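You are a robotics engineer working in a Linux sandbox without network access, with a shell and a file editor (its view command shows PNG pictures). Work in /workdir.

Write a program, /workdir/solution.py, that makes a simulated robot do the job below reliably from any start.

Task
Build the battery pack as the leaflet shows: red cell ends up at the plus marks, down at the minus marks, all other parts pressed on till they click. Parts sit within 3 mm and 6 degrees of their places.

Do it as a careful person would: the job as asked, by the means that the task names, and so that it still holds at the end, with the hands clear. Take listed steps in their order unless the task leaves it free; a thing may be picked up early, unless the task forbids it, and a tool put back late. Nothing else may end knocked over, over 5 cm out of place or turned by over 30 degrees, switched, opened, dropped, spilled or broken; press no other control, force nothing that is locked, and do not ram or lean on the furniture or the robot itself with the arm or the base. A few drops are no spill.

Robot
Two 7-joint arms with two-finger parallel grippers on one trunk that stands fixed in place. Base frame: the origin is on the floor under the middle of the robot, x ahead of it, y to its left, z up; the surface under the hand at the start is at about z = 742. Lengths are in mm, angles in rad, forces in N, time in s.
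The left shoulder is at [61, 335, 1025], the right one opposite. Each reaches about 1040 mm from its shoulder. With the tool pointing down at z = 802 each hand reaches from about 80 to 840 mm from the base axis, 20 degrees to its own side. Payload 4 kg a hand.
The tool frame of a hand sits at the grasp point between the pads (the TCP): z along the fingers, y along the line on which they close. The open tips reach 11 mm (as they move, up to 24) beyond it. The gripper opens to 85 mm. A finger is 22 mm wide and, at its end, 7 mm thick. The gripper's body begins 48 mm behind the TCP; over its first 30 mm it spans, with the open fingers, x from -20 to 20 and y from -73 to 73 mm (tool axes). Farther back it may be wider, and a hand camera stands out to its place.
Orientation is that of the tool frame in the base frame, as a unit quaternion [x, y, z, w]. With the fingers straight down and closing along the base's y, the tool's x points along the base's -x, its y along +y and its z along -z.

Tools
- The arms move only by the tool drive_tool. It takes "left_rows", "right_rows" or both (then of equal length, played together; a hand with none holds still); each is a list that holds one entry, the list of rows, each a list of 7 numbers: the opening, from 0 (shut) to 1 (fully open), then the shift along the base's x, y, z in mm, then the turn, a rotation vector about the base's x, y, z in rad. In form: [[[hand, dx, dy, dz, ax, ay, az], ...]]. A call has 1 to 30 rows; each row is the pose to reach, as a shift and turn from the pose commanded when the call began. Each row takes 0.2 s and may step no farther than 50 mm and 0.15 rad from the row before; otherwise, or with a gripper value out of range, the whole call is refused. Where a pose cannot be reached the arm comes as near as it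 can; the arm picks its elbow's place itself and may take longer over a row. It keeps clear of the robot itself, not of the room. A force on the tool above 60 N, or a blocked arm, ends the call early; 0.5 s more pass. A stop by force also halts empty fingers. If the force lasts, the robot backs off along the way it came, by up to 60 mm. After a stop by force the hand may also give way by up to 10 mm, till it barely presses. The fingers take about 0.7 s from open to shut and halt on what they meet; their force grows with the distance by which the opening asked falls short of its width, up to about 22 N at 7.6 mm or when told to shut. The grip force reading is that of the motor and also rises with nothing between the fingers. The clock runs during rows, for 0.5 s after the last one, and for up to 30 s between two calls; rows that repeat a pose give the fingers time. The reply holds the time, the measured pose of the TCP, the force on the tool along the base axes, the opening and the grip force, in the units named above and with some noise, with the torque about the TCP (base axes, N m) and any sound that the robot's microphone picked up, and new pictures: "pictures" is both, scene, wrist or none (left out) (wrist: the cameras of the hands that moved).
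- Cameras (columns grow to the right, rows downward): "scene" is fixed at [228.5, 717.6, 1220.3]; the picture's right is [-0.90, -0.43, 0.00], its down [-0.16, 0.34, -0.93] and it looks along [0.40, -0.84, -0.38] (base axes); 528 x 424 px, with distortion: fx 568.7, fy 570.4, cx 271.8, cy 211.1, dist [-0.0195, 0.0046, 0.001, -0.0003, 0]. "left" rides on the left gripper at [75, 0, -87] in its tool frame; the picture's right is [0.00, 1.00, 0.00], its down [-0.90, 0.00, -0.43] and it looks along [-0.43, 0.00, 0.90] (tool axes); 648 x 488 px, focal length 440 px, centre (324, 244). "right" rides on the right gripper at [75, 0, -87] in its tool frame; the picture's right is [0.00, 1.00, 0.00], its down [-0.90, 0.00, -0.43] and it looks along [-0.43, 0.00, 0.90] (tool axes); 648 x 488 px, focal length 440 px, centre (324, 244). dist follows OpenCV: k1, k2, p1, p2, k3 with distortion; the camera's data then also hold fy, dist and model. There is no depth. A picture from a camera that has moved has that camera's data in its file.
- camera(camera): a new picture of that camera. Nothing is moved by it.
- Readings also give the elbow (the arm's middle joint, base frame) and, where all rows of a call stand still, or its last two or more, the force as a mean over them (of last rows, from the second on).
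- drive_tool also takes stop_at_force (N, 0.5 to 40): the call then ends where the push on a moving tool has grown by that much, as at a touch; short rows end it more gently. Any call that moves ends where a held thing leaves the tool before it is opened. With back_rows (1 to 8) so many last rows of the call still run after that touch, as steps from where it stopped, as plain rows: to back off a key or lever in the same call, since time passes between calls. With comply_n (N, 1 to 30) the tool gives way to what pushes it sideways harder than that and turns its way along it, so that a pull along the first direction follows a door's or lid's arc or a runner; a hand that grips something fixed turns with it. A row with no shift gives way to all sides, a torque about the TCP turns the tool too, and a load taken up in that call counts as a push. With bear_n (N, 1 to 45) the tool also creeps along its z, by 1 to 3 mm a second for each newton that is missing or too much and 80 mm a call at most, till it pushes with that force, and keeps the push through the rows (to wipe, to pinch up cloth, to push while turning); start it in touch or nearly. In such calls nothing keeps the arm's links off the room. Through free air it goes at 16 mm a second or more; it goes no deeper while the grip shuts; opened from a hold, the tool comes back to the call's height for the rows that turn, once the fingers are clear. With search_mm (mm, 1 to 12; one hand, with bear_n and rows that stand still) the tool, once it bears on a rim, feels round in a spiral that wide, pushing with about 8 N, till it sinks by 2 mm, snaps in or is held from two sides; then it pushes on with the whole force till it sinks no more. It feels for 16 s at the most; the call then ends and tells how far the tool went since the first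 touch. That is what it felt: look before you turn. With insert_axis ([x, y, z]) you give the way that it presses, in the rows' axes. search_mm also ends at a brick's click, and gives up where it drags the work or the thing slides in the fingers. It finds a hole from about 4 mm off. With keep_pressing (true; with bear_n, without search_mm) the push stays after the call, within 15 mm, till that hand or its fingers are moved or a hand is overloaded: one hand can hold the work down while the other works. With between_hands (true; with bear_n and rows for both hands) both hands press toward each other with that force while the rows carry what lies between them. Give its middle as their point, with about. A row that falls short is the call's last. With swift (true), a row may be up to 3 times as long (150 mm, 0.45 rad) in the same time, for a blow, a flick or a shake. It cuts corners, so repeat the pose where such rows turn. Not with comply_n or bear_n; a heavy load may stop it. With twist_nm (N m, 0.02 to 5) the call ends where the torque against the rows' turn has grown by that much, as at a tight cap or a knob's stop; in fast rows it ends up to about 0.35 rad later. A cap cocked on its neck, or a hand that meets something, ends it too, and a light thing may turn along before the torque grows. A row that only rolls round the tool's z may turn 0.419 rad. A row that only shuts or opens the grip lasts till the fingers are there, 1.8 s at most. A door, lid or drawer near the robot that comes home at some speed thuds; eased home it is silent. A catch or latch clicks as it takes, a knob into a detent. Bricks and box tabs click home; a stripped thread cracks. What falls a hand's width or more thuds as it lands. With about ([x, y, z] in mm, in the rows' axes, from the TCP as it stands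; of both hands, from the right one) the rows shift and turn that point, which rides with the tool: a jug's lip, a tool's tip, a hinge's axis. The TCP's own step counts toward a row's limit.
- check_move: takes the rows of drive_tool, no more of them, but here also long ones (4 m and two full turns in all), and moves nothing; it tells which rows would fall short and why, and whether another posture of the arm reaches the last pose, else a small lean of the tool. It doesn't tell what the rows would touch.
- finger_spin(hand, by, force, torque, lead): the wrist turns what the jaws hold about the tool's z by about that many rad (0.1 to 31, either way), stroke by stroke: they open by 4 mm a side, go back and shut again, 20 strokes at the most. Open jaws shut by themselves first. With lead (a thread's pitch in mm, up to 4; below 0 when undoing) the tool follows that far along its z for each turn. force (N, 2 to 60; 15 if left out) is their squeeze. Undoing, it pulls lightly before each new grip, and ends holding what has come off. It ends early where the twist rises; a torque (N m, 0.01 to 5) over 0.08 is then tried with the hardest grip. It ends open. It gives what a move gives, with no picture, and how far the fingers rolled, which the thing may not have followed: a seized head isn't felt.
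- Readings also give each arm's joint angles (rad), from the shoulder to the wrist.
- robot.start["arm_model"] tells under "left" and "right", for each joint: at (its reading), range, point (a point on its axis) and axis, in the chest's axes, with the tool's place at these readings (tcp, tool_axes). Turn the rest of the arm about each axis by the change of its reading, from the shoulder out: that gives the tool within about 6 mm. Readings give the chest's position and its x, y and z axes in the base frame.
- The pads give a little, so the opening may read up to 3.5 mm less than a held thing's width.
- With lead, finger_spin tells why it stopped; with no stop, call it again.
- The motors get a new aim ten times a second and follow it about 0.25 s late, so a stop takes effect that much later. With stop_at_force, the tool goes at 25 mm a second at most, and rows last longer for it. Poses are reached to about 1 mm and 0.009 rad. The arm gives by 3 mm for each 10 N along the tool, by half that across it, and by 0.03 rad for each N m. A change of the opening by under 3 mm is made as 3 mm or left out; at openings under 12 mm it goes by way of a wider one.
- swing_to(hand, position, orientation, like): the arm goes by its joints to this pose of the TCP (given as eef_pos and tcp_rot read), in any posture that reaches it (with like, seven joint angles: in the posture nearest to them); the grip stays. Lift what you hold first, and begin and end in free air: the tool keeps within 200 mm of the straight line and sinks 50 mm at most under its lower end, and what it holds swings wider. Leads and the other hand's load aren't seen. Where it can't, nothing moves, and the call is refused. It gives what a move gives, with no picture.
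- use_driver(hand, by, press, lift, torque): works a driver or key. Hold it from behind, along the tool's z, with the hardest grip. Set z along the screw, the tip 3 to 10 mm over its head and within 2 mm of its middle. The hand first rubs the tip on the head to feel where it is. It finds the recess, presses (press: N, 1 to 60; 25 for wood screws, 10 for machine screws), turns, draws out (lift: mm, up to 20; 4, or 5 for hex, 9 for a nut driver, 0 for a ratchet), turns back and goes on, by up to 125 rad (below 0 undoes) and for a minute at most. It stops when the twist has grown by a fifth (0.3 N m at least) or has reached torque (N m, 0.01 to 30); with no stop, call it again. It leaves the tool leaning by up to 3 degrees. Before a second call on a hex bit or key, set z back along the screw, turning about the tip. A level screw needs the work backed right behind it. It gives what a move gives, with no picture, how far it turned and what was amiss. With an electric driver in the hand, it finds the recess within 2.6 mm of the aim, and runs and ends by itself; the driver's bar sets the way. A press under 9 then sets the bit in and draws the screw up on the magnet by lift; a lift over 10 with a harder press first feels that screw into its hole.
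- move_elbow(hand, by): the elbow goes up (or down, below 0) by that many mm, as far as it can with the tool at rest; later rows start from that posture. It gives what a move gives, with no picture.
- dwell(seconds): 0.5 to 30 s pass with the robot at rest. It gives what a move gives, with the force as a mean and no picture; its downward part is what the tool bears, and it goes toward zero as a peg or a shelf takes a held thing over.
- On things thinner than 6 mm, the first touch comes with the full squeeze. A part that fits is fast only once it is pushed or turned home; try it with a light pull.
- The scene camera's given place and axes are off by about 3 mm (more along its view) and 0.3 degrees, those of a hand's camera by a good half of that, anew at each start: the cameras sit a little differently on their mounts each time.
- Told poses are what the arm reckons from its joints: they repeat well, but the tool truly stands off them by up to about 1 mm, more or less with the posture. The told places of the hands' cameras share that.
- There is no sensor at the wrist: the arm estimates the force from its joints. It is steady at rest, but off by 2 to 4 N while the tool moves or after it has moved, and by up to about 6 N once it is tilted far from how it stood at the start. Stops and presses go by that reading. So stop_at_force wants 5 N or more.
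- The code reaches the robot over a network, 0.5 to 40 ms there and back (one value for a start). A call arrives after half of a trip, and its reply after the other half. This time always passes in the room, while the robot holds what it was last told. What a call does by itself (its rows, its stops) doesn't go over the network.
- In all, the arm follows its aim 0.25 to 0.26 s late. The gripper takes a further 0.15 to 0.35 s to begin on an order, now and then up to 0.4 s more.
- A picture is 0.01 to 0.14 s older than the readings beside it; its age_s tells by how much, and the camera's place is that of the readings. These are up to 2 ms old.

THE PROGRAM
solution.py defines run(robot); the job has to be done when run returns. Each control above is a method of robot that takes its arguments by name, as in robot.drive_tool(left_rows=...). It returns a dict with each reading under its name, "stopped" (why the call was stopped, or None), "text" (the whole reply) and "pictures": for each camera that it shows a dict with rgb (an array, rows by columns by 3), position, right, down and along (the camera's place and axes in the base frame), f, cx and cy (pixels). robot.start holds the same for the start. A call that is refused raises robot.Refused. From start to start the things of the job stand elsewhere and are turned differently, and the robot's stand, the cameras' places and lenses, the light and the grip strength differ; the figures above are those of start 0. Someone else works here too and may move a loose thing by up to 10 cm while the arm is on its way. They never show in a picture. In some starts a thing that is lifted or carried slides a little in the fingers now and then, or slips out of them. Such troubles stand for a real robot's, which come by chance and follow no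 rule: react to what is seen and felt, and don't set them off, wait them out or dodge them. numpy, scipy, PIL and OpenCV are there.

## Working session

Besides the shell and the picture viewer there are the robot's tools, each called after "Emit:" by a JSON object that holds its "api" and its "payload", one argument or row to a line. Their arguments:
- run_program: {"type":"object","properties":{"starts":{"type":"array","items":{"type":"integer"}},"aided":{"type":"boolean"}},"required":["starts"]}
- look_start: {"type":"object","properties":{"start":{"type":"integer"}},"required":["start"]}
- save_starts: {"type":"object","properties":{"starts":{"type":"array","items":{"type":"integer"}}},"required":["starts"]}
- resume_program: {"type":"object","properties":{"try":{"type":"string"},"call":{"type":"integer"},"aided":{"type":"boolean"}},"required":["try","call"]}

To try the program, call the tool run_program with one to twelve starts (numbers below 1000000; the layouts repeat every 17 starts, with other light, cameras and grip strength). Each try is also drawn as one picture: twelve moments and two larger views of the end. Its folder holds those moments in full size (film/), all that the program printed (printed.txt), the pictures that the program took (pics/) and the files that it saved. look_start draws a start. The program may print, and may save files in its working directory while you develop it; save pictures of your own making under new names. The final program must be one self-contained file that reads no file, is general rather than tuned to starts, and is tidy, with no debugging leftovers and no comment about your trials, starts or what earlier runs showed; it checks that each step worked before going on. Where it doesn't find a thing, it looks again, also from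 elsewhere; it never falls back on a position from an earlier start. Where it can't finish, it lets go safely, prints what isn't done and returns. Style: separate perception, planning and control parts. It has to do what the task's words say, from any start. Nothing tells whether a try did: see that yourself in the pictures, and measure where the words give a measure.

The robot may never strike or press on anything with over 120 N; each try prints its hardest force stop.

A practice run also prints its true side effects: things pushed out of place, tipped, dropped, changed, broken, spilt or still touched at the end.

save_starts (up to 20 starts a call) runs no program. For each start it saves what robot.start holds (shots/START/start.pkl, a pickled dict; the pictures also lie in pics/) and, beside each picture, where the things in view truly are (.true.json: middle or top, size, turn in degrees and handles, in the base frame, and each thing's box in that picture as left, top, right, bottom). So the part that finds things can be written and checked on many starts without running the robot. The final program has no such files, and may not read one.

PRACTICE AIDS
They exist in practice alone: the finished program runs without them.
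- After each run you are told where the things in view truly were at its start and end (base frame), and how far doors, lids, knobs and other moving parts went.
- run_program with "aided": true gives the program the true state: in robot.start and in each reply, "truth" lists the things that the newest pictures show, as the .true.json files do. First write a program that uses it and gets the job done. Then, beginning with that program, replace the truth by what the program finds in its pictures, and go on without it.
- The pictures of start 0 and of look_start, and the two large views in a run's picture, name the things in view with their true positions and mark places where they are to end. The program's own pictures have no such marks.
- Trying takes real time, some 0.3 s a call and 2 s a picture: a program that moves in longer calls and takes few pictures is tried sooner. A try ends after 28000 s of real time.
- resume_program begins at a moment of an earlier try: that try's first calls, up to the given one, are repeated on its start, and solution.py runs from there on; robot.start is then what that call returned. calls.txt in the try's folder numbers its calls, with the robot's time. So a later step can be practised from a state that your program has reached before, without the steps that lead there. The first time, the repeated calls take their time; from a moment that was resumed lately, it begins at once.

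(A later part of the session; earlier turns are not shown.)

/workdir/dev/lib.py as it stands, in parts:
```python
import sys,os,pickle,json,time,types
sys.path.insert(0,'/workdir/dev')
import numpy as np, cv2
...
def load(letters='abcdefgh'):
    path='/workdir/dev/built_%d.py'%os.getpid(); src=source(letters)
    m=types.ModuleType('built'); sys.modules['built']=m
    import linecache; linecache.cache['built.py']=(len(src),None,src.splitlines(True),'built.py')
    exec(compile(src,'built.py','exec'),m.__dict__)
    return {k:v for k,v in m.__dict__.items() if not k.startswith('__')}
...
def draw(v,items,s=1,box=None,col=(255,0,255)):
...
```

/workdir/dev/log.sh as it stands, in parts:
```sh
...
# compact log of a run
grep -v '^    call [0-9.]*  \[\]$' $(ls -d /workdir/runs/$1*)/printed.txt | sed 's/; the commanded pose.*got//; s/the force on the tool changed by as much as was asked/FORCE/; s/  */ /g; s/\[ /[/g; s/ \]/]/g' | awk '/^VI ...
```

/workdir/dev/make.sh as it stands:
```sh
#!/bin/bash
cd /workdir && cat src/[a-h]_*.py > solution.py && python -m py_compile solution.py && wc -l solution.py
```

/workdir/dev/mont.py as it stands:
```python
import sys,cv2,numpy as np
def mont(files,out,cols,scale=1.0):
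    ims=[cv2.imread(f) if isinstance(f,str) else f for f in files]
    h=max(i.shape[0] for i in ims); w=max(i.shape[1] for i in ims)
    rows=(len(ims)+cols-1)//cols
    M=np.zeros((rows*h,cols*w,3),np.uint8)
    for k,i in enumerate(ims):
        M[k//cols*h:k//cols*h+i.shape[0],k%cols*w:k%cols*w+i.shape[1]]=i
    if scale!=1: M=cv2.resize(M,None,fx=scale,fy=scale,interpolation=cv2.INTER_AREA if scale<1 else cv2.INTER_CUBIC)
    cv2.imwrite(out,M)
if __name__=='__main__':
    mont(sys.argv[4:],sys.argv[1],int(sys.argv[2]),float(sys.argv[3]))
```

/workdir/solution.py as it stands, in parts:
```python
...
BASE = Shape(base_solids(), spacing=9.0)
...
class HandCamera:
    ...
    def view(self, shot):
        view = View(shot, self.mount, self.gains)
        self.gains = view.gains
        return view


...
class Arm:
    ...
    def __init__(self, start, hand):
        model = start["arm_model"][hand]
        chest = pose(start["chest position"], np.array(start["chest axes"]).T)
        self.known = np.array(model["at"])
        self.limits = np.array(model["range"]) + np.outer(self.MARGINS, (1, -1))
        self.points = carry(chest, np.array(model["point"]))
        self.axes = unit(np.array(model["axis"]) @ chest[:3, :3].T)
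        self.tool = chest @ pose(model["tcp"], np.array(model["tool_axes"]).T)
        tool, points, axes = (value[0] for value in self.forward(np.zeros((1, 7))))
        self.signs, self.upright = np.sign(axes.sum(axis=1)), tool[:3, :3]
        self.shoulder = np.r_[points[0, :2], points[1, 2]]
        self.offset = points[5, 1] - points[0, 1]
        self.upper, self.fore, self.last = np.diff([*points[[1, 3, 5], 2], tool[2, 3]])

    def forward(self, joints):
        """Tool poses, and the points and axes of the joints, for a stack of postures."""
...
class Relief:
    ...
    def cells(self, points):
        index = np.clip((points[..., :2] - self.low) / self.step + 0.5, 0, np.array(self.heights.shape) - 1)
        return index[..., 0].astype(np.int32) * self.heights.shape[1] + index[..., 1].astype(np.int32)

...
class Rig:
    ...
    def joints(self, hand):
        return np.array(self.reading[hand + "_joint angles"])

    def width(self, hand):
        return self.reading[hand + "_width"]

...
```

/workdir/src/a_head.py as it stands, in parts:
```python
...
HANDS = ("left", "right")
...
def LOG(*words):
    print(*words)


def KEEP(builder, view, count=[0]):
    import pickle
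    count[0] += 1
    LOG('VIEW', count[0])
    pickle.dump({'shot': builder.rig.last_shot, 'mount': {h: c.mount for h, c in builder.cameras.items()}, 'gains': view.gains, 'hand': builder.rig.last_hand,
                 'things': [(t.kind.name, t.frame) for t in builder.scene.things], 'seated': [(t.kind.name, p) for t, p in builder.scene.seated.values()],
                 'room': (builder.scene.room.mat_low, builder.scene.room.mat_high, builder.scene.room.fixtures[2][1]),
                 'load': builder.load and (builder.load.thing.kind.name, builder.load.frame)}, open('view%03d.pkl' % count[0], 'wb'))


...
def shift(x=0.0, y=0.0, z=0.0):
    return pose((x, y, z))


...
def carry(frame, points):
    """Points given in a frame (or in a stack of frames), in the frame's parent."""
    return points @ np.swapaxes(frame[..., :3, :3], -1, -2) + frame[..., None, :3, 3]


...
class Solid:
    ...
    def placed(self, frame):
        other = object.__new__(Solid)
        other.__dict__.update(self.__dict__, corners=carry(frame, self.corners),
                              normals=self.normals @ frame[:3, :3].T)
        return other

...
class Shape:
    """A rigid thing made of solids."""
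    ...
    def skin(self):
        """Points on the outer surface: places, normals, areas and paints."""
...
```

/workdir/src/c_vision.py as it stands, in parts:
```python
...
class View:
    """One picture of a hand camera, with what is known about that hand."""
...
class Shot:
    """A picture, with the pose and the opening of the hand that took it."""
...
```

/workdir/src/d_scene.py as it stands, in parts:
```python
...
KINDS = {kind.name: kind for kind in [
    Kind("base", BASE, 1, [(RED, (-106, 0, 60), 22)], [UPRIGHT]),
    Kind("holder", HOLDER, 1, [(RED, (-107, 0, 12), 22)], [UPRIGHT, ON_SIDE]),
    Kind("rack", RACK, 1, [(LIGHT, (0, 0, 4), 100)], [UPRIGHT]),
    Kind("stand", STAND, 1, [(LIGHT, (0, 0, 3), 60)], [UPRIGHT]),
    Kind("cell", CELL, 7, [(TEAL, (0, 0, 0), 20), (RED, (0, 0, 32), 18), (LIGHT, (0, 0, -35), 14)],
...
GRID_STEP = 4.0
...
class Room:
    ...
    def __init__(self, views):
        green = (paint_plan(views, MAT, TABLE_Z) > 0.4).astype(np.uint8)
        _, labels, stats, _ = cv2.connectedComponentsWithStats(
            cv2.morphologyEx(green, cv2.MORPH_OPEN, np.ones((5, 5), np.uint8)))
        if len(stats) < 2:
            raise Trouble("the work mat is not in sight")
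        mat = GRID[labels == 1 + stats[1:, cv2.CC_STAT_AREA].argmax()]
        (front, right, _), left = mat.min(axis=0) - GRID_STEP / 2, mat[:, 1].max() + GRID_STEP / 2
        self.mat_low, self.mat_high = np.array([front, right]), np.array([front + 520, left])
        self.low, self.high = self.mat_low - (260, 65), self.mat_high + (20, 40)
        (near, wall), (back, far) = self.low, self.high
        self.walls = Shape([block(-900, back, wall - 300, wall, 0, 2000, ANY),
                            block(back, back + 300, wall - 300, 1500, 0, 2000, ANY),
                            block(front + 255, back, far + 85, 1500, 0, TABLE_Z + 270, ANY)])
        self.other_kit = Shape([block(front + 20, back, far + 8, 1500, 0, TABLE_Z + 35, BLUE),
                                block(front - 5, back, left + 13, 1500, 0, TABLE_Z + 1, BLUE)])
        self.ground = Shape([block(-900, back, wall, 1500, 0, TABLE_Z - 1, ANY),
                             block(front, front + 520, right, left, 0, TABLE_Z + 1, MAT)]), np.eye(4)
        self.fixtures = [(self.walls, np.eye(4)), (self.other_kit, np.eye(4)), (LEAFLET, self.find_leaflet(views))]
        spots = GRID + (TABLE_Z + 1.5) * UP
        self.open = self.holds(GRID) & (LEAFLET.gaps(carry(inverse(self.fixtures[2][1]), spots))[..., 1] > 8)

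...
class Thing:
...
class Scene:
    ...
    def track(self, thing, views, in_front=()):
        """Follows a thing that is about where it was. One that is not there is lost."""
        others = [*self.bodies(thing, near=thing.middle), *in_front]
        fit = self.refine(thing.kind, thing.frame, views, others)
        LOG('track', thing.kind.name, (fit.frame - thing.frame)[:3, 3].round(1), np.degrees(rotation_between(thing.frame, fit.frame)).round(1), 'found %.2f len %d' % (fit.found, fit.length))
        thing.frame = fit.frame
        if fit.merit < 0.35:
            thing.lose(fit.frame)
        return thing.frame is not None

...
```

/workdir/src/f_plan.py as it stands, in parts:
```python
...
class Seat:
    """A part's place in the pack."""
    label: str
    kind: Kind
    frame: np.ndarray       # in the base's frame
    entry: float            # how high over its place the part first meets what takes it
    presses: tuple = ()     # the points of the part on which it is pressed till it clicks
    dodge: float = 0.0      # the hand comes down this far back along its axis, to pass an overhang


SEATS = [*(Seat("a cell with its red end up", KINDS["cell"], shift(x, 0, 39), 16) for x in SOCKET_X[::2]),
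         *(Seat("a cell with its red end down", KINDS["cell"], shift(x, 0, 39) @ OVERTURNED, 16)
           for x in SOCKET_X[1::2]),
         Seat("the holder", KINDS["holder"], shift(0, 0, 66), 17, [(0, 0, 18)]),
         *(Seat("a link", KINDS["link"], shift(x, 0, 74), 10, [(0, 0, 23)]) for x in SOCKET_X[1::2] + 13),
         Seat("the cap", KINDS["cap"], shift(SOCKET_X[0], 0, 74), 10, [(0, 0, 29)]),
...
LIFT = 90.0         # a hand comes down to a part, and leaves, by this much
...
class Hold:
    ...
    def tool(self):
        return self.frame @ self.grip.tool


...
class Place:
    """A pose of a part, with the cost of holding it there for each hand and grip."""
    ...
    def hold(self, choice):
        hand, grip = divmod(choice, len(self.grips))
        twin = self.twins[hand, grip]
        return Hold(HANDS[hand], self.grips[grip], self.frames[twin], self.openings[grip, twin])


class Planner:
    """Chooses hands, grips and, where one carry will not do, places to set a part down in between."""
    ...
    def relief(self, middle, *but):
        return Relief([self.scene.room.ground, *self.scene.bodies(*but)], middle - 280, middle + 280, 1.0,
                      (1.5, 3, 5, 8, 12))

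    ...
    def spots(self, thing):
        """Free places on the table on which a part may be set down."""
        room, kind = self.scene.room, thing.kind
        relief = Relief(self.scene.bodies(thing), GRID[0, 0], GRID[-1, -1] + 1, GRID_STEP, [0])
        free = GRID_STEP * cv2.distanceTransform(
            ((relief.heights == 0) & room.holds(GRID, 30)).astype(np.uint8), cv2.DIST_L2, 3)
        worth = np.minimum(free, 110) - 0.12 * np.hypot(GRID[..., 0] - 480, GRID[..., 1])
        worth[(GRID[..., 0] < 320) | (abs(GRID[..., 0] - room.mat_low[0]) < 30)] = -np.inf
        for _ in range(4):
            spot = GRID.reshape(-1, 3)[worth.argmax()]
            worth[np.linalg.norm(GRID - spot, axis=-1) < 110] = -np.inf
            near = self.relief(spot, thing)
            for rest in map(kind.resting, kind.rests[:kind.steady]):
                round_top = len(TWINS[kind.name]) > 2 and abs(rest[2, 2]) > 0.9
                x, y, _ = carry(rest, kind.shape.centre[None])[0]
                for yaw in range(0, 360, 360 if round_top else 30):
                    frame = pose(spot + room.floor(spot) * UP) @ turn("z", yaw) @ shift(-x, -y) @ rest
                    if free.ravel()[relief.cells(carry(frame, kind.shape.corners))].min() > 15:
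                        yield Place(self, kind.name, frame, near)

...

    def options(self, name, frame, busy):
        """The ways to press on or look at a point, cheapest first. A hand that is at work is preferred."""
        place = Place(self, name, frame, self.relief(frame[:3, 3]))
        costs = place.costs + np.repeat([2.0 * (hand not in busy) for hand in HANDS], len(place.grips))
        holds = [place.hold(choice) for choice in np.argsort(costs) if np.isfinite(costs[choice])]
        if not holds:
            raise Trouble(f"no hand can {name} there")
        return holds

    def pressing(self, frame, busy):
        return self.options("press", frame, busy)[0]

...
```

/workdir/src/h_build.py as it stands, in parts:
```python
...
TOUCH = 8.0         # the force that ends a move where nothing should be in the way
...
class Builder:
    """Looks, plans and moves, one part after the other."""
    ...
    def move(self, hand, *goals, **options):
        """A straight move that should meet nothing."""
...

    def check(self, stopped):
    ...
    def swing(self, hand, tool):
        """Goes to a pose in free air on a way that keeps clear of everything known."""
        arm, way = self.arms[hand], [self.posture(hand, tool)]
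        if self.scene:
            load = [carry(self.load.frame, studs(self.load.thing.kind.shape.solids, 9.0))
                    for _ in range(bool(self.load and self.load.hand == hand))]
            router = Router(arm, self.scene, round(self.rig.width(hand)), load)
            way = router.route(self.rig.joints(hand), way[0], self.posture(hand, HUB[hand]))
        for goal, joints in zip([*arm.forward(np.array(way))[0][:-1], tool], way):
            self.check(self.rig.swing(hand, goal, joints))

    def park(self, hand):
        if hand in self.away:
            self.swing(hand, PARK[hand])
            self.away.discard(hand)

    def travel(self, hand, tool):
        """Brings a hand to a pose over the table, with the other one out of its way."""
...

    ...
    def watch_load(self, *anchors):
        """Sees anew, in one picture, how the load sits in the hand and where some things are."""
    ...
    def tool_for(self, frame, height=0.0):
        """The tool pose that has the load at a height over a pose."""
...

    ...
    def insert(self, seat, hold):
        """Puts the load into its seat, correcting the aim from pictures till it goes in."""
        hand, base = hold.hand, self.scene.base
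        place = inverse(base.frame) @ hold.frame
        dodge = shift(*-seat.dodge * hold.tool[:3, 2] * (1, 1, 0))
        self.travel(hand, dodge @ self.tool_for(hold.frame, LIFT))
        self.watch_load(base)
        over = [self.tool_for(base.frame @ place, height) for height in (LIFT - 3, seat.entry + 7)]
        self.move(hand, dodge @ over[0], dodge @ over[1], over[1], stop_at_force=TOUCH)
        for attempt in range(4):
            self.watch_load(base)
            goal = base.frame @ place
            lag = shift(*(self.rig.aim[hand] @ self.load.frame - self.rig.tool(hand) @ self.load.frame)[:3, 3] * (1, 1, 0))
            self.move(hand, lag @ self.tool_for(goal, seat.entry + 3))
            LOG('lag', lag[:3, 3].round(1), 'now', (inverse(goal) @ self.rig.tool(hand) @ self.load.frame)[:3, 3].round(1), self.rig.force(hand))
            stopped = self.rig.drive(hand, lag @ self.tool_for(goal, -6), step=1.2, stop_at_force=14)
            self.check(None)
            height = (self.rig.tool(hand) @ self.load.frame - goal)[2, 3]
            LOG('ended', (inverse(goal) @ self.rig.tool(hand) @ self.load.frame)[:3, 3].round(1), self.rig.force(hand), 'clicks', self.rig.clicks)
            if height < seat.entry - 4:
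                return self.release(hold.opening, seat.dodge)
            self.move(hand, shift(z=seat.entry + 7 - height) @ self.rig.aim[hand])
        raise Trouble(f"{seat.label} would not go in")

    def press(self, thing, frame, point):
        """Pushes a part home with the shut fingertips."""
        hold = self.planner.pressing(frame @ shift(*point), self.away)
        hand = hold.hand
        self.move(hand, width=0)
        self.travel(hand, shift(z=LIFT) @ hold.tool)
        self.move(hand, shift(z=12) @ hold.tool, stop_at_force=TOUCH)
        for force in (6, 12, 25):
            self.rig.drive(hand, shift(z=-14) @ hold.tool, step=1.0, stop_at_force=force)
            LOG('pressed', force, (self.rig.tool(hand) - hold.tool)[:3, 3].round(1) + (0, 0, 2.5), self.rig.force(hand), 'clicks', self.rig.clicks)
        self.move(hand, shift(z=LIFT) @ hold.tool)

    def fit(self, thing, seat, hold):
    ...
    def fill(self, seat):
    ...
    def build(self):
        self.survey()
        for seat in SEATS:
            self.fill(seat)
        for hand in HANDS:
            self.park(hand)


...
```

View /workdir/runs/014_start0/film.png

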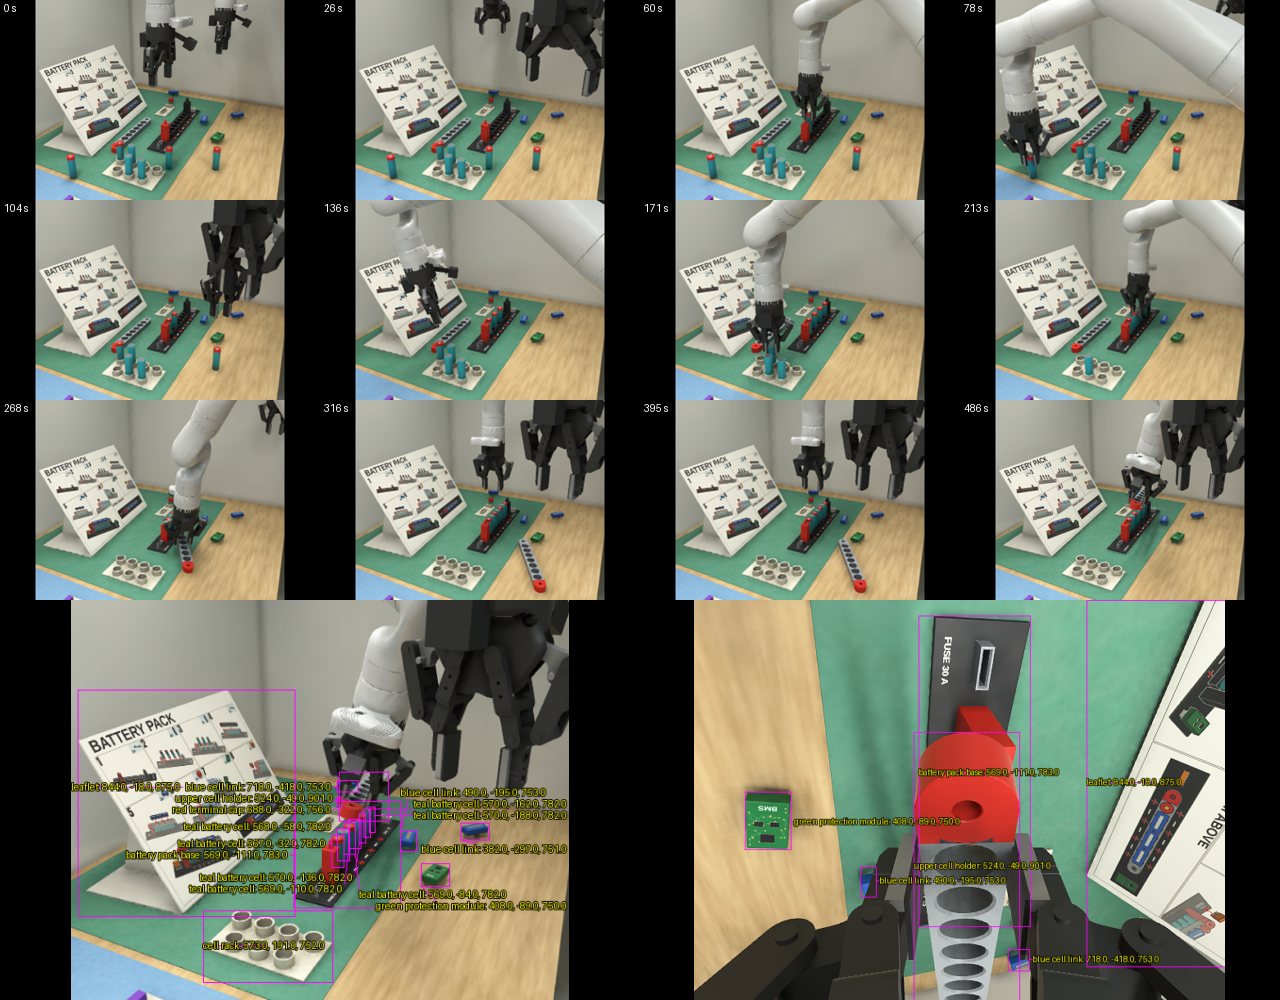

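```bash
cd /workdir && python - <<'EOF'
p='/workdir/src/f_plan.py'; s=open(p).read()
s=s.replace("""to pass an overhang
""","""to pass an overhang
    peek: float = 0.0       # the part is held this far aside for a look, as it would hide the base
""")
s=s.replace("17, [(0, 0, 18)]),","17, [(0, 0, 18)], peek=35.0),")
s=s.replace("relief.cells(carry(frame, kind.shape.corners))","relief.cells(carry(frame, kind.shape.skin[0]))")
s=s.replace("shift(x, 0, 39)","shift(x, 0, 39.5)")
open(p,'w').write(s)
p='/workdir/src/d_scene.py'; s=open(p).read()
s=s.replace("""        if fit.merit < 0.35:
            thing.lose""","""        if fit.length > 40 and fit.found < 0.35:
            thing.lose""")
open(p,'w').write(s)
p='/workdir/src/h_build.py'; s=open(p).read()
old=s[s.index("        dodge = shift(*-seat.dodge"):s.index("            LOG('lag'")]
new='''        dodge, across = shift(*-seat.dodge * hold.tool[:3, 2] * (1, 1, 0)), hold.frame[:3, 1]
        peek = shift(*seat.peek * across * np.sign(across @ (self.arms[hand].shoulder - hold.frame[:3, 3])))
        self.travel(hand, peek @ dodge @ self.tool_for(hold.frame, LIFT))
        self.watch_load(base)
        over = [peek @ self.tool_for(base.frame @ place, height) for height in (LIFT - 3, seat.entry + 7)]
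        self.move(hand, dodge @ over[0], dodge @ over[1], over[1], stop_at_force=TOUCH)
        for attempt in range(4):
            self.watch_load(base)
            goal = base.frame @ place
            if seat.peek:
                self.move(hand, self.tool_for(goal, seat.entry + 7), step=12)
            lag = shift(*(self.rig.aim[hand] @ self.load.frame - self.rig.tool(hand) @ self.load.frame)[:3, 3] * (1, 1, 0))
            self.move(hand, lag @ self.tool_for(goal, seat.entry + 3))
'''
s=s.replace(old,new)
s=s.replace("""self.tool_for(goal, -6), step=1.2, stop_at_force=14)""","""self.tool_for(goal, -10), step=1.2, stop_at_force=14)""")
s=s.replace("""            self.move(hand, shift(z=seat.entry + 7 - height) @ self.rig.aim[hand])
""","""            self.move(hand, self.tool_for(goal, seat.entry + 7), peek @ self.tool_for(goal, seat.entry + 7), step=12)
""")
s=s.replace("shift(z=-14) @ hold.tool, step=1.0","shift(z=-25) @ self.rig.aim[hand], step=1.0")
old=s[s.index("        for goal, joints in zip([*arm.forward"):s.index("    def park")]
new='''        for joints in way[:-1]:
            self.hop(hand, joints)
        self.hop(hand, way[-1], tool)

    def hop(self, hand, joints, tool=None, splits=3):
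        """One swing to a posture; two shorter ones where the robot refuses it."""
        try:
            stopped = self.rig.swing(hand, self.arms[hand].forward(joints[None])[0][0] if tool is None else tool, joints)
        except Trouble:
            LOG('REFUSED', self.rig.joints(hand), joints.round(2))
            if not splits:
                raise
            self.hop(hand, (self.rig.joints(hand) + joints) / 2, None, splits - 1)
            return self.hop(hand, joints, tool, splits - 1)
        self.check(stopped)

'''
s=s.replace(old,new)
s=s.replace("""        for seat in SEATS:
            self.fill(seat)""","""        for seat in SEATS:
            if seat not in self.scene.seated:
                self.fill(seat)""")
open(p,'w').write(s)
EOF
cat > dev/resume.py <<'EOF'
"""python dev/resume.py RUN VIEW : writes solution.py that goes on from that picture of that run; prints the call number"""
import sys,glob,pickle,base64,re,subprocess
sys.path.insert(0,'/workdir/dev')
run=glob.glob(f'/workdir/runs/{sys.argv[1]}*')[0]; n=int(sys.argv[2]); start=int(run.split('start')[-1])
D=pickle.load(open(f'{run}/view{n:03d}.pkl','rb')); del D['shot']
st=D.get('start') or pickle.load(open(f'/workdir/shots/{start}/start.pkl','rb'))
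D['start']={k:st[k] for k in ('arm_model','chest position','chest axes')}
t=None
for l in open(run+'/printed.txt'):
    m=re.match(r'\s+call ([0-9.]+)',l)
    if m: t=float(m.group(1))
    if l.strip()==f'VIEW {n}': break
calls=[l.split() for l in open(run+'/calls.txt') if l[0].isdigit()]
k=[int(c[0]) for c in calls if abs(float(c[1])-t)<0.11 and c[3]!='camera'][-1]
subprocess.run('/workdir/dev/make.sh')
open('/workdir/solution.py','a').write('''

def resumed(self):
    import pickle, base64
    D = pickle.loads(base64.b64decode(%r))
    for h in HANDS:
        self.cameras[h].mount = D['mount'][h]
    self.cameras[D['hand']].gains = D['gains']
    room = object.__new__(Room); room.find_leaflet = lambda views: D['room'][2]
    room.place(*D['room'][:2], None)
    sc = self.scene = object.__new__(Scene); sc.room = room
    sc.things = [Thing(KINDS[n], f) for n, f in D['things']]; sc.base = sc.things[0]; sc.seated = {}
    solids = list(BASE.solids)
    for seat, (n, place) in zip(SEATS, D['seated']):
        sc.seated[seat] = Thing(KINDS[n]), place; solids += [x.placed(place) for x in KINDS[n].shape.solids]
    sc.base.kind = replace(sc.base.kind, shape=Shape(solids, BASE.spacing))
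    self.planner = Planner(self.arms, sc, self.rig.joints); self.away = {D['hand']}
    self.rig.opening = {h: min((self.rig.width(h) + 1.2) / 88, 1.0) for h in HANDS}
    assert not D['load']
Builder.survey = resumed
_run = run
def run(robot):
    import pickle, base64
    robot.start.update(pickle.loads(base64.b64decode(%r)))
    _run(robot)
''' % (base64.b64encode(pickle.dumps(D)), base64.b64encode(pickle.dumps(D['start']))))
print('try',run.split('/')[-1],'call',k)
EOF
python - <<'EOF'
p='/workdir/src/d_scene.py'; s=open(p).read()
s=s.replace("""        (front, right, _), left = mat.min(axis=0) - GRID_STEP / 2, mat[:, 1].max() + GRID_STEP / 2
        self.mat_low, self.mat_high = np.array([front, right]), np.array([front + 520, left])
""","""        low = mat.min(axis=0)[:2] - GRID_STEP / 2
        self.place(low, np.array([low[0] + 520, mat[:, 1].max() + GRID_STEP / 2]), views)

    def place(self, mat_low, mat_high, views):
        self.mat_low, self.mat_high = (front, right), (_, left) = mat_low, mat_high
""")
open(p,'w').write(s)
p='/workdir/src/a_head.py'; s=open(p).read()
s=s.replace("'gains': view.gains,","'gains': view.gains, 'start': {k: builder.rig.robot.start[k] for k in ('arm_model', 'chest position', 'chest axes')},")
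open(p,'w').write(s)
EOF
python dev/resume.py 014 30
```

```text
1656 solution.py
try 014_start0 call 139
```

Emit:
{"api": "resume_program", "payload": {
  "try": "014_start0",
  "call": 139
}}

```text
start 0: the program ran to its end; ended at 304 s after 29 calls; force stops 0; side effects: none; picture: runs/015_start0/film.png
truly, at the start (base frame, mm): battery pack base middle [569.0, -111.0, 783.0], turned -89.0 degrees; teal battery cell middle [371.0, 68.0, 775.0], turned 99.0 degrees; teal battery cell middle [494.0, 126.0, 777.0], turned 106.0 degrees; teal battery cell middle [593.0, 167.0, 781.0], turned -90.0 degrees; teal battery cell middle [633.0, 167.0, 781.0], turned -90.0 degrees; teal battery cell middle [533.0, 215.0, 781.0], turned -90.0 degrees; teal battery cell middle [573.0, 215.0, 781.0], turned -90.0 degrees; teal battery cell middle [716.0, 278.0, 777.0], turned -76.0 degrees; upper cell holder middle [688.0, 10.0, 751.0], turned -89.0 degrees; blue cell link middle [718.0, -418.0, 753.0], turned 19.0 degrees; blue cell link middle [382.0, -297.0, 751.0], turned 46.0 degrees; blue cell link middle [490.0, -195.0, 753.0], turned 97.0 degrees; red terminal cap middle [688.0, -322.0, 756.0], turned 62.0 degrees; green protection module middle [408.0, -89.0, 750.0], turned 169.0 degrees; orange blade fuse middle [617.0, -342.0, 747.0], turned -160.0 degrees; cell rack middle [573.0, 191.0, 752.0], turned 0.0 degrees
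truly, at the end (base frame, mm): battery pack base middle [569.0, -111.0, 783.0], turned -89.0 degrees; teal battery cell middle [570.0, -136.0, 782.0], turned 62.0 degrees; teal battery cell middle [567.0, -32.0, 782.0], turned 151.0 degrees; teal battery cell middle [568.0, -58.0, 782.0], turned -109.0 degrees; teal battery cell middle [570.0, -188.0, 782.0], turned -30.0 degrees; teal battery cell middle [569.0, -110.0, 782.0], turned -136.0 degrees; teal battery cell middle [570.0, -162.0, 782.0], turned -145.0 degrees; teal battery cell middle [569.0, -84.0, 782.0], turned -103.0 degrees; upper cell holder middle [639.0, -79.0, 760.0], turned -88.0 degrees; blue cell link middle [718.0, -418.0, 753.0], turned 19.0 degrees; blue cell link middle [382.0, -297.0, 751.0], turned 46.0 degrees; blue cell link middle [490.0, -195.0, 753.0], turned 97.0 degrees; red terminal cap middle [688.0, -322.0, 756.0], turned 62.0 degrees; green protection module middle [408.0, -89.0, 750.0], turned 169.0 degrees; orange blade fuse middle [617.0, -342.0, 747.0], turned -160.0 degrees; leaflet middle [844.0, -18.0, 875.0], turned -85.0 degrees
PLAN the holder [687.  11. 751.] left seats 5.8
    call 250.2  []
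    call 250.9  []
VIEW 1
track holder [ 0.7 -0.7 -0. ] [-0.1  0.2 -0.1] found 0.94 len 2225
    call 255.2  []
    call 256.8  []
grip 30.8 servo [0.2 0.  0.6] [-0.3  1.1 -2.6]
    call 258.4  []
    call 260.0 stopped (left hand): the held thing left the tool; the commanded pose is now the measured one []
TROUBLE the holder slipped out of the hand
    call 260.8  []
    call 264.1  []
    call 266.9  []
VIEW 2
    call 272.2  []
VIEW 3
    call 278.5  []
    call 280.7  []
    call 283.9  []
    call 288.5  []
    call 292.6  []
    call 296.2  []
    call 298.8  []
    call 302.0  []
    call 303.8  []
TROUBLE no hand can bring it to its place
TROUBLE no hand can bring it to its place
TROUBLE no hand can bring it to its place
TROUBLE no hand can bring it to its place
TROUBLE no hand can bring it to its place
TROUBLE no hand can bring it to its place
TROUBLE no hand can bring it to its place
TROUBLE no hand can bring it to its place
Not done: the holder could not be fitted
```

```bash
cd /workdir && cat >> dev/lib.py <<'EOF'
import glob
def kept(run,n):
    """view, scene, load of a kept picture"""
    D=pickle.load(open(glob.glob(f'/workdir/runs/{run}*')[0]+f'/view{n:03d}.pkl','rb'))
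    v=View(Shot(*D['shot']),D['mount'][D['hand']],D['gains'])
    room=object.__new__(Room); room.find_leaflet=lambda views:D['room'][2]; room.place(*D['room'][:2],None)
    sc=object.__new__(Scene); sc.room=room; sc.things=[Thing(KINDS[n],f) for n,f in D['things']]; sc.base=sc.things[0]; sc.seated={}
    solids=list(BASE.solids)
    for seat,(n,place) in zip(SEATS,D['seated']):
        sc.seated[seat]=Thing(KINDS[n]),place; solids+=[x.placed(place) for x in KINDS[n].shape.solids]
    sc.base.kind=replace(sc.base.kind,shape=Shape(solids,BASE.spacing)); sc.start=D.get('start')
    return v,sc,D['load'] and (KINDS[D['load'][0]],D['load'][1])
def sheet(ims,cols,path='/workdir/dev/m1.png',s=1):
    ims=[cv2.resize(i,None,fx=s,fy=s,interpolation=cv2.INTER_AREA) for i in ims]; ims+=[ims[0]*0]*(-len(ims)%cols)
    cv2.imwrite(path,np.vstack([np.hstack(ims[k:k+cols]) for k in range(0,len(ims),cols)]))
EOF
cat > dev/v.py <<'EOF'
"""python dev/v.py RUN n n n [-r raw] [-s scale]: kept pictures with what was believed before them"""
from lib import *
a=sys.argv[1:]; raw='-r' in a; s=float(a[a.index('-s')+1]) if '-s' in a else 1
ns=[int(x) for x in a[1:(a.index('-s') if '-s' in a else None)] if x.isdigit()]; ims=[]
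for n in ns:
    v,sc,ld=kept(a[0],n); items=[] if raw else [t.body for t in sc.things if t.frame is not None]+([(ld[0].shape,v.tool@ld[1])] if ld else [])
    im=draw(v,items); cv2.putText(im,str(n),(5,20),0,.7,(0,255,255),2); ims.append(im)
sheet(ims,min(len(ims),2 if s>.8 else 3),s=s)
EOF
python dev/v.py 015 2 3
```

```text
(no output)
```

View /workdir/dev/m1.png

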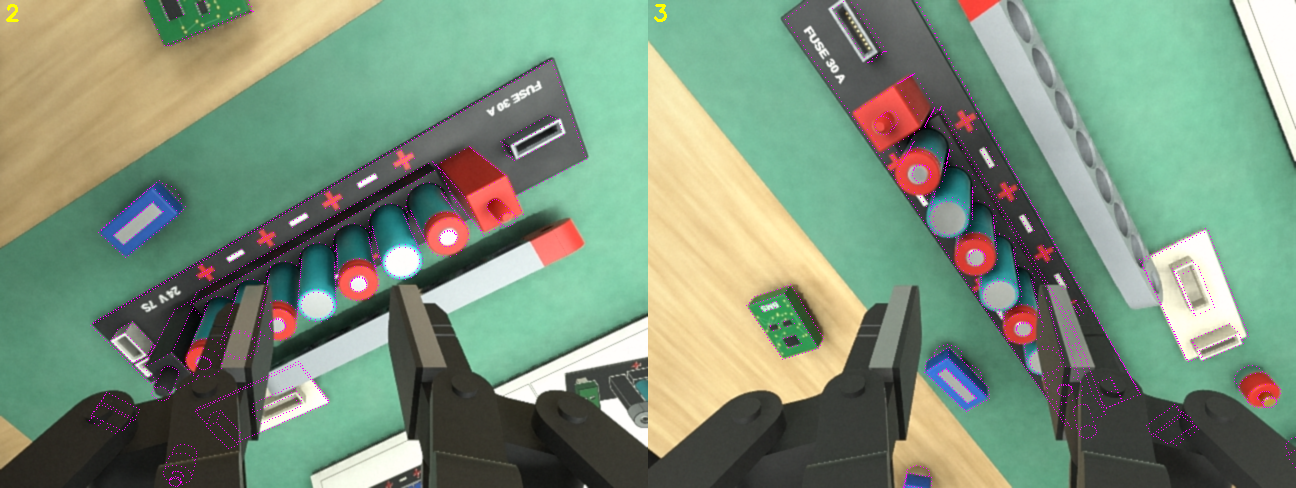

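Emit:
{"api": "resume_program", "payload": {
  "try": "014_start0",
  "call": 139
}}

```text
start 0: the program ran to its end; ended at 473 s after 133 calls; force stops 0; side effects: none; picture: runs/016_start0/film.png
truly, at the start (base frame, mm): battery pack base middle [569.0, -111.0, 783.0], turned -89.0 degrees; teal battery cell middle [371.0, 68.0, 775.0], turned 99.0 degrees; teal battery cell middle [494.0, 126.0, 777.0], turned 106.0 degrees; teal battery cell middle [593.0, 167.0, 781.0], turned -90.0 degrees; teal battery cell middle [633.0, 167.0, 781.0], turned -90.0 degrees; teal battery cell middle [533.0, 215.0, 781.0], turned -90.0 degrees; teal battery cell middle [573.0, 215.0, 781.0], turned -90.0 degrees; teal battery cell middle [716.0, 278.0, 777.0], turned -76.0 degrees; upper cell holder middle [688.0, 10.0, 751.0], turned -89.0 degrees; blue cell link middle [718.0, -418.0, 753.0], turned 19.0 degrees; blue cell link middle [382.0, -297.0, 751.0], turned 46.0 degrees; blue cell link middle [490.0, -195.0, 753.0], turned 97.0 degrees; red terminal cap middle [688.0, -322.0, 756.0], turned 62.0 degrees; green protection module middle [408.0, -89.0, 750.0], turned 169.0 degrees; orange blade fuse middle [617.0, -342.0, 747.0], turned -160.0 degrees; cell rack middle [573.0, 191.0, 752.0], turned 0.0 degrees
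truly, at the end (base frame, mm): battery pack base middle [569.0, -111.0, 783.0], turned -89.0 degrees; teal battery cell middle [570.0, -136.0, 782.0], turned 62.0 degrees; teal battery cell middle [568.0, -32.0, 782.0], turned 151.0 degrees; teal battery cell middle [569.0, -58.0, 782.0], turned -109.0 degrees; teal battery cell middle [570.0, -188.0, 782.0], turned -30.0 degrees; teal battery cell middle [569.0, -110.0, 782.0], turned -136.0 degrees; teal battery cell middle [570.0, -162.0, 782.0], turned -145.0 degrees; teal battery cell middle [569.0, -84.0, 782.0], turned -103.0 degrees; upper cell holder middle [569.0, -110.0, 819.0], turned -89.0 degrees; blue cell link middle [718.0, -418.0, 753.0], turned 19.0 degrees; blue cell link middle [382.0, -297.0, 751.0], turned 46.0 degrees; blue cell link middle [490.0, -195.0, 753.0], turned 97.0 degrees; red terminal cap middle [688.0, -322.0, 756.0], turned 62.0 degrees; green protection module middle [408.0, -89.0, 750.0], turned 169.0 degrees; orange blade fuse middle [617.0, -342.0, 747.0], turned -160.0 degrees; leaflet middle [844.0, -18.0, 875.0], turned -85.0 degrees

grip 30.8 servo [ 0.1 -0.2  0.2] [2.8 0.2 0.7]
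    call 387.3  []
    call 388.4  []
VIEW 17
in hand holder [ 0.  -0.6 -0.5] [-0.   0.  -0.2] found 0.67 len 2205
track base [ 0.1 -0.3 -0.1] [-0.   0.1 -0. ] found 0.90 len 1210
    call 392.2  []
VIEW 18
in hand holder [-0.4 -0.1  0.4] [0.  0.1 0. ] found 0.83 len 2210
track base [-0.3  0.2  0.1] [ 0.  -0.1 -0. ] found 0.83 len 1585
    call 393.7  []
    call 394.5  []
lag [-0.5  0.6 -0. ] now [-0.7 -0.2 20.3] [ 0.2 -0.3 -0.2]
    call 399.9 stopped in row 25 (right hand): the force on the tool changed by as much as was asked; the commanded pose now lies on the row's line, as far along as the tool got []
ended [-0.9  0.1  1.3] [0.3 0.3 1.9] clicks 0
    call 401.1  []
    call 402.8  []
TROUBLE no hand can press there
PLAN the holder [ 568. -109.  819.] right seats 6.0
    call 403.8  []
    call 404.5  []
VIEW 19
track holder [-0.1 -0.2  0.5] [-0.3 -0.   0. ] found 0.92 len 1960
    call 408.7  []
    call 410.1  []
grip 30.8 servo [-0.  -0.3 -0.3] [ 1.7  0.1 -0.8]
    call 411.6  []
    call 412.7  []
VIEW 20
in hand holder [-0.2 -0.5  0.2] [-0.   0.5 -0.1] found 0.69 len 2200
track base [ 0.5 -0.2 -0.1] [-0.   0.1 -0. ] found 0.89 len 1255
    call 416.5  []
VIEW 21
in hand holder [-0.1  0.1  0.3] [0.  0.1 0.1] found 0.82 len 2215
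track base [0.1 0.1 0.1] [-0.  -0.1  0.1] found 0.81 len 1615
    call 418.0  []
    call 418.7  []
lag [0.1 0.5 0. ] now [-0.7  0.1 19.6] [0.6 0.6 0.1]
    call 423.9 stopped in row 23 (right hand): the force on the tool changed by as much as was asked; the commanded pose now lies on the row's line, as far along as the tool got []
ended [-1.   0.1  1.3] [-0.6  0.3  2. ] clicks 0
    call 425.2  []
    call 427.0  []
TROUBLE no hand can press there
PLAN the holder [ 569. -109.  818.] right seats 6.0
    call 427.9  []
    call 428.7  []
VIEW 22
track holder [-0.6 -0.4  0.7] [-0.1  0.   0. ] found 0.91 len 1955
    call 432.9  []
    call 434.7  []
grip 30.8 servo [-0.  -0.6  0.3] [ 1.9 -0.7 -0.2]
    call 436.0 stopped in row 4 (right hand): the held thing left the tool; the commanded pose is now the measured one []
TROUBLE the holder slipped out of the hand
    call 436.9  []
    call 438.0  []
VIEW 23
    call 441.2  []
    call 444.9  []
VIEW 24
    call 450.0  []
    call 453.1  []
    call 457.8  []
    call 461.9  []
    call 465.5  []
    call 468.1  []
    call 471.3  []
    call 473.0  []
TROUBLE the holder is not to be found
Not done: the holder could not be fitted
```

```bash
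cd /workdir && python - <<'EOF'
p='/workdir/src/f_plan.py'; s=open(p).read()
s=s.replace("def options(self, name, frame, busy):","def options(self, name, frame, busy, *but):").replace("place = Place(self, name, frame, self.relief(frame[:3, 3]))","place = Place(self, name, frame, self.relief(frame[:3, 3], *but))")
s=s.replace("""    def pressing(self, frame, busy):
        return self.options("press", frame, busy)[0]""","""    def pressing(self, thing, frame, busy):
        return self.options("press", frame, busy, thing)[0]""")
open(p,'w').write(s)
p='/workdir/src/h_build.py'; s=open(p).read()
s=s.replace("self.planner.pressing(frame @","self.planner.pressing(thing, frame @")
open(p,'w').write(s)
EOF
python dev/resume.py 014 30
```

```text
1656 solution.py
try 014_start0 call 139
```

Emit:
{"api": "resume_program", "payload": {
  "try": "014_start0",
  "call": 139
}}

```text
start 0: the program ran to its end; ended at 631 s after 185 calls; force stops 0; side effects: none; picture: runs/017_start0/film.png
truly, at the start (base frame, mm): battery pack base middle [569.0, -111.0, 783.0], turned -89.0 degrees; teal battery cell middle [371.0, 68.0, 775.0], turned 99.0 degrees; teal battery cell middle [494.0, 126.0, 777.0], turned 106.0 degrees; teal battery cell middle [593.0, 167.0, 781.0], turned -90.0 degrees; teal battery cell middle [633.0, 167.0, 781.0], turned -90.0 degrees; teal battery cell middle [533.0, 215.0, 781.0], turned -90.0 degrees; teal battery cell middle [573.0, 215.0, 781.0], turned -90.0 degrees; teal battery cell middle [716.0, 278.0, 777.0], turned -76.0 degrees; upper cell holder middle [688.0, 10.0, 751.0], turned -89.0 degrees; blue cell link middle [718.0, -418.0, 753.0], turned 19.0 degrees; blue cell link middle [382.0, -297.0, 751.0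], turned 46.0 degrees; blue cell link middle [490.0, -195.0, 753.0], turned 97.0 degrees; red terminal cap middle [688.0, -322.0, 756.0], turned 62.0 degrees; green protection module middle [408.0, -89.0, 750.0], turned 169.0 degrees; orange blade fuse middle [617.0, -342.0, 747.0], turned -160.0 degrees; cell rack middle [573.0, 191.0, 752.0], turned 0.0 degrees
truly, at the end (base frame, mm): battery pack base middle [567.0, -104.0, 783.0], turned -88.0 degrees; teal battery cell middle [569.0, -129.0, 782.0], turned 63.0 degrees; teal battery cell middle [565.0, -25.0, 782.0], turned 152.0 degrees; teal battery cell middle [566.0, -50.0, 782.0], turned -108.0 degrees; teal battery cell middle [570.0, -180.0, 782.0], turned -29.0 degrees; teal battery cell middle [567.0, -102.0, 782.0], turned -135.0 degrees; teal battery cell middle [570.0, -155.0, 782.0], turned -144.0 degrees; teal battery cell middle [567.0, -76.0, 782.0], turned -102.0 degrees; upper cell holder middle [567.0, -103.0, 818.0], turned -88.0 degrees; blue cell link middle [718.0, -418.0, 753.0], turned 19.0 degrees; blue cell link middle [382.0, -297.0, 751.0], turned 46.0 degrees; blue cell link middle [490.0, -195.0, 753.0], turned 97.0 degrees; red terminal cap middle [688.0, -322.0, 756.0], turned 62.0 degrees; green protection module middle [408.0, -89.0, 750.0], turned 169.0 degrees; orange blade fuse middle [617.0, -342.0, 747.0], turned -160.0 degrees; leaflet middle [844.0, -18.0, 875.0], turned -85.0 degrees
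se now lies on the row's line, as far along as the tool got ['heard: snap']
pressed 25 [ 0.1 -1.9 -3. ] [-0.7 -1.4  1. ] clicks 0
    call 295.0  []
    call 296.7  []
VIEW 4
track base [-1.8  2.4  0.1] [ 0.2 -0.1  1. ] found 0.64 len 1640
join holder [-5.1  0.1  0.3] [0.2 0.1 0.1] found 0.87 len 2065
TROUBLE the holder does not sit right
    call 300.7  []
    call 303.7  []
VIEW 5
    call 308.9  []
VIEW 6
    call 314.9  []
    call 317.0  []
    call 320.1  []
    call 324.8  []
    call 328.9  []
    call 332.5  []
    call 335.1  []
    call 338.3  []
    call 340.1  []
TROUBLE the holder is not to be found
    call 346.6  []
VIEW 7
    call 351.8  []
VIEW 8
    call 357.6  []
    call 359.8  []
    call 363.0  []
    call 367.6  []
    call 371.7  []
    call 375.3  []
    call 377.9  []
    call 381.1  []
    call 382.9  []
TROUBLE the holder is not to be found
    call 388.7  []
VIEW 9
    call 393.9  []
VIEW 10
    call 399.6  []
    call 401.7  []
    call 404.9  []
    call 409.5  []
    call 413.6  []
    call 417.2  []
    call 419.8  []
    call 422.9  []
    call 424.8  []
TROUBLE the holder is not to be found
    call 430.3  []
VIEW 11
    call 435.5  []
VIEW 12
    call 441.1  []
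    call 443.1  []
    call 446.3  []
    call 450.9  []
    call 455.0  []
    call 458.8  []
    call 461.4  []
    call 464.5  []
    call 466.2  []
TROUBLE the holder is not to be found
    call 470.9  []
VIEW 13
    call 476.1  []
VIEW 14
    call 481.7  []
    call 483.7  []
    call 486.9  []
    call 491.5  []
    call 495.6  []
    call 499.2  []
    call 501.9  []
    call 505.0  []
    call 506.8  []
TROUBLE the holder is not to be found
    call 512.3  []
VIEW 15
    call 517.5  []
VIEW 16
    call 523.2  []
    call 525.4  []
    call 528.5  []
    call 533.2  []
    call 537.3  []
    call 540.9  []
    call 543.5  []
    call 546.6  []
    call 548.3  []
TROUBLE the holder is not to be found
    call 554.1  []
VIEW 17
    call 559.4  []
VIEW 18
    call 564.9  []
    call 567.2  []
    call 570.3  []
    call 574.9  []
    call 579.0  []
    call 582.6  []
    call 585.3  []
    call 588.4  []
    call 590.1  []
TROUBLE the holder is not to be found
    call 595.2  []
VIEW 19
    call 600.4  []
VIEW 20
    call 606.0  []
    call 608.1  []
    call 611.3  []
    call 615.9  []
    call 620.0  []
    call 623.6  []
    call 626.2  []
    call 629.3  []
    call 631.2  []
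TROUBLE the holder is not to be found
Not done: the holder could not be fitted
```

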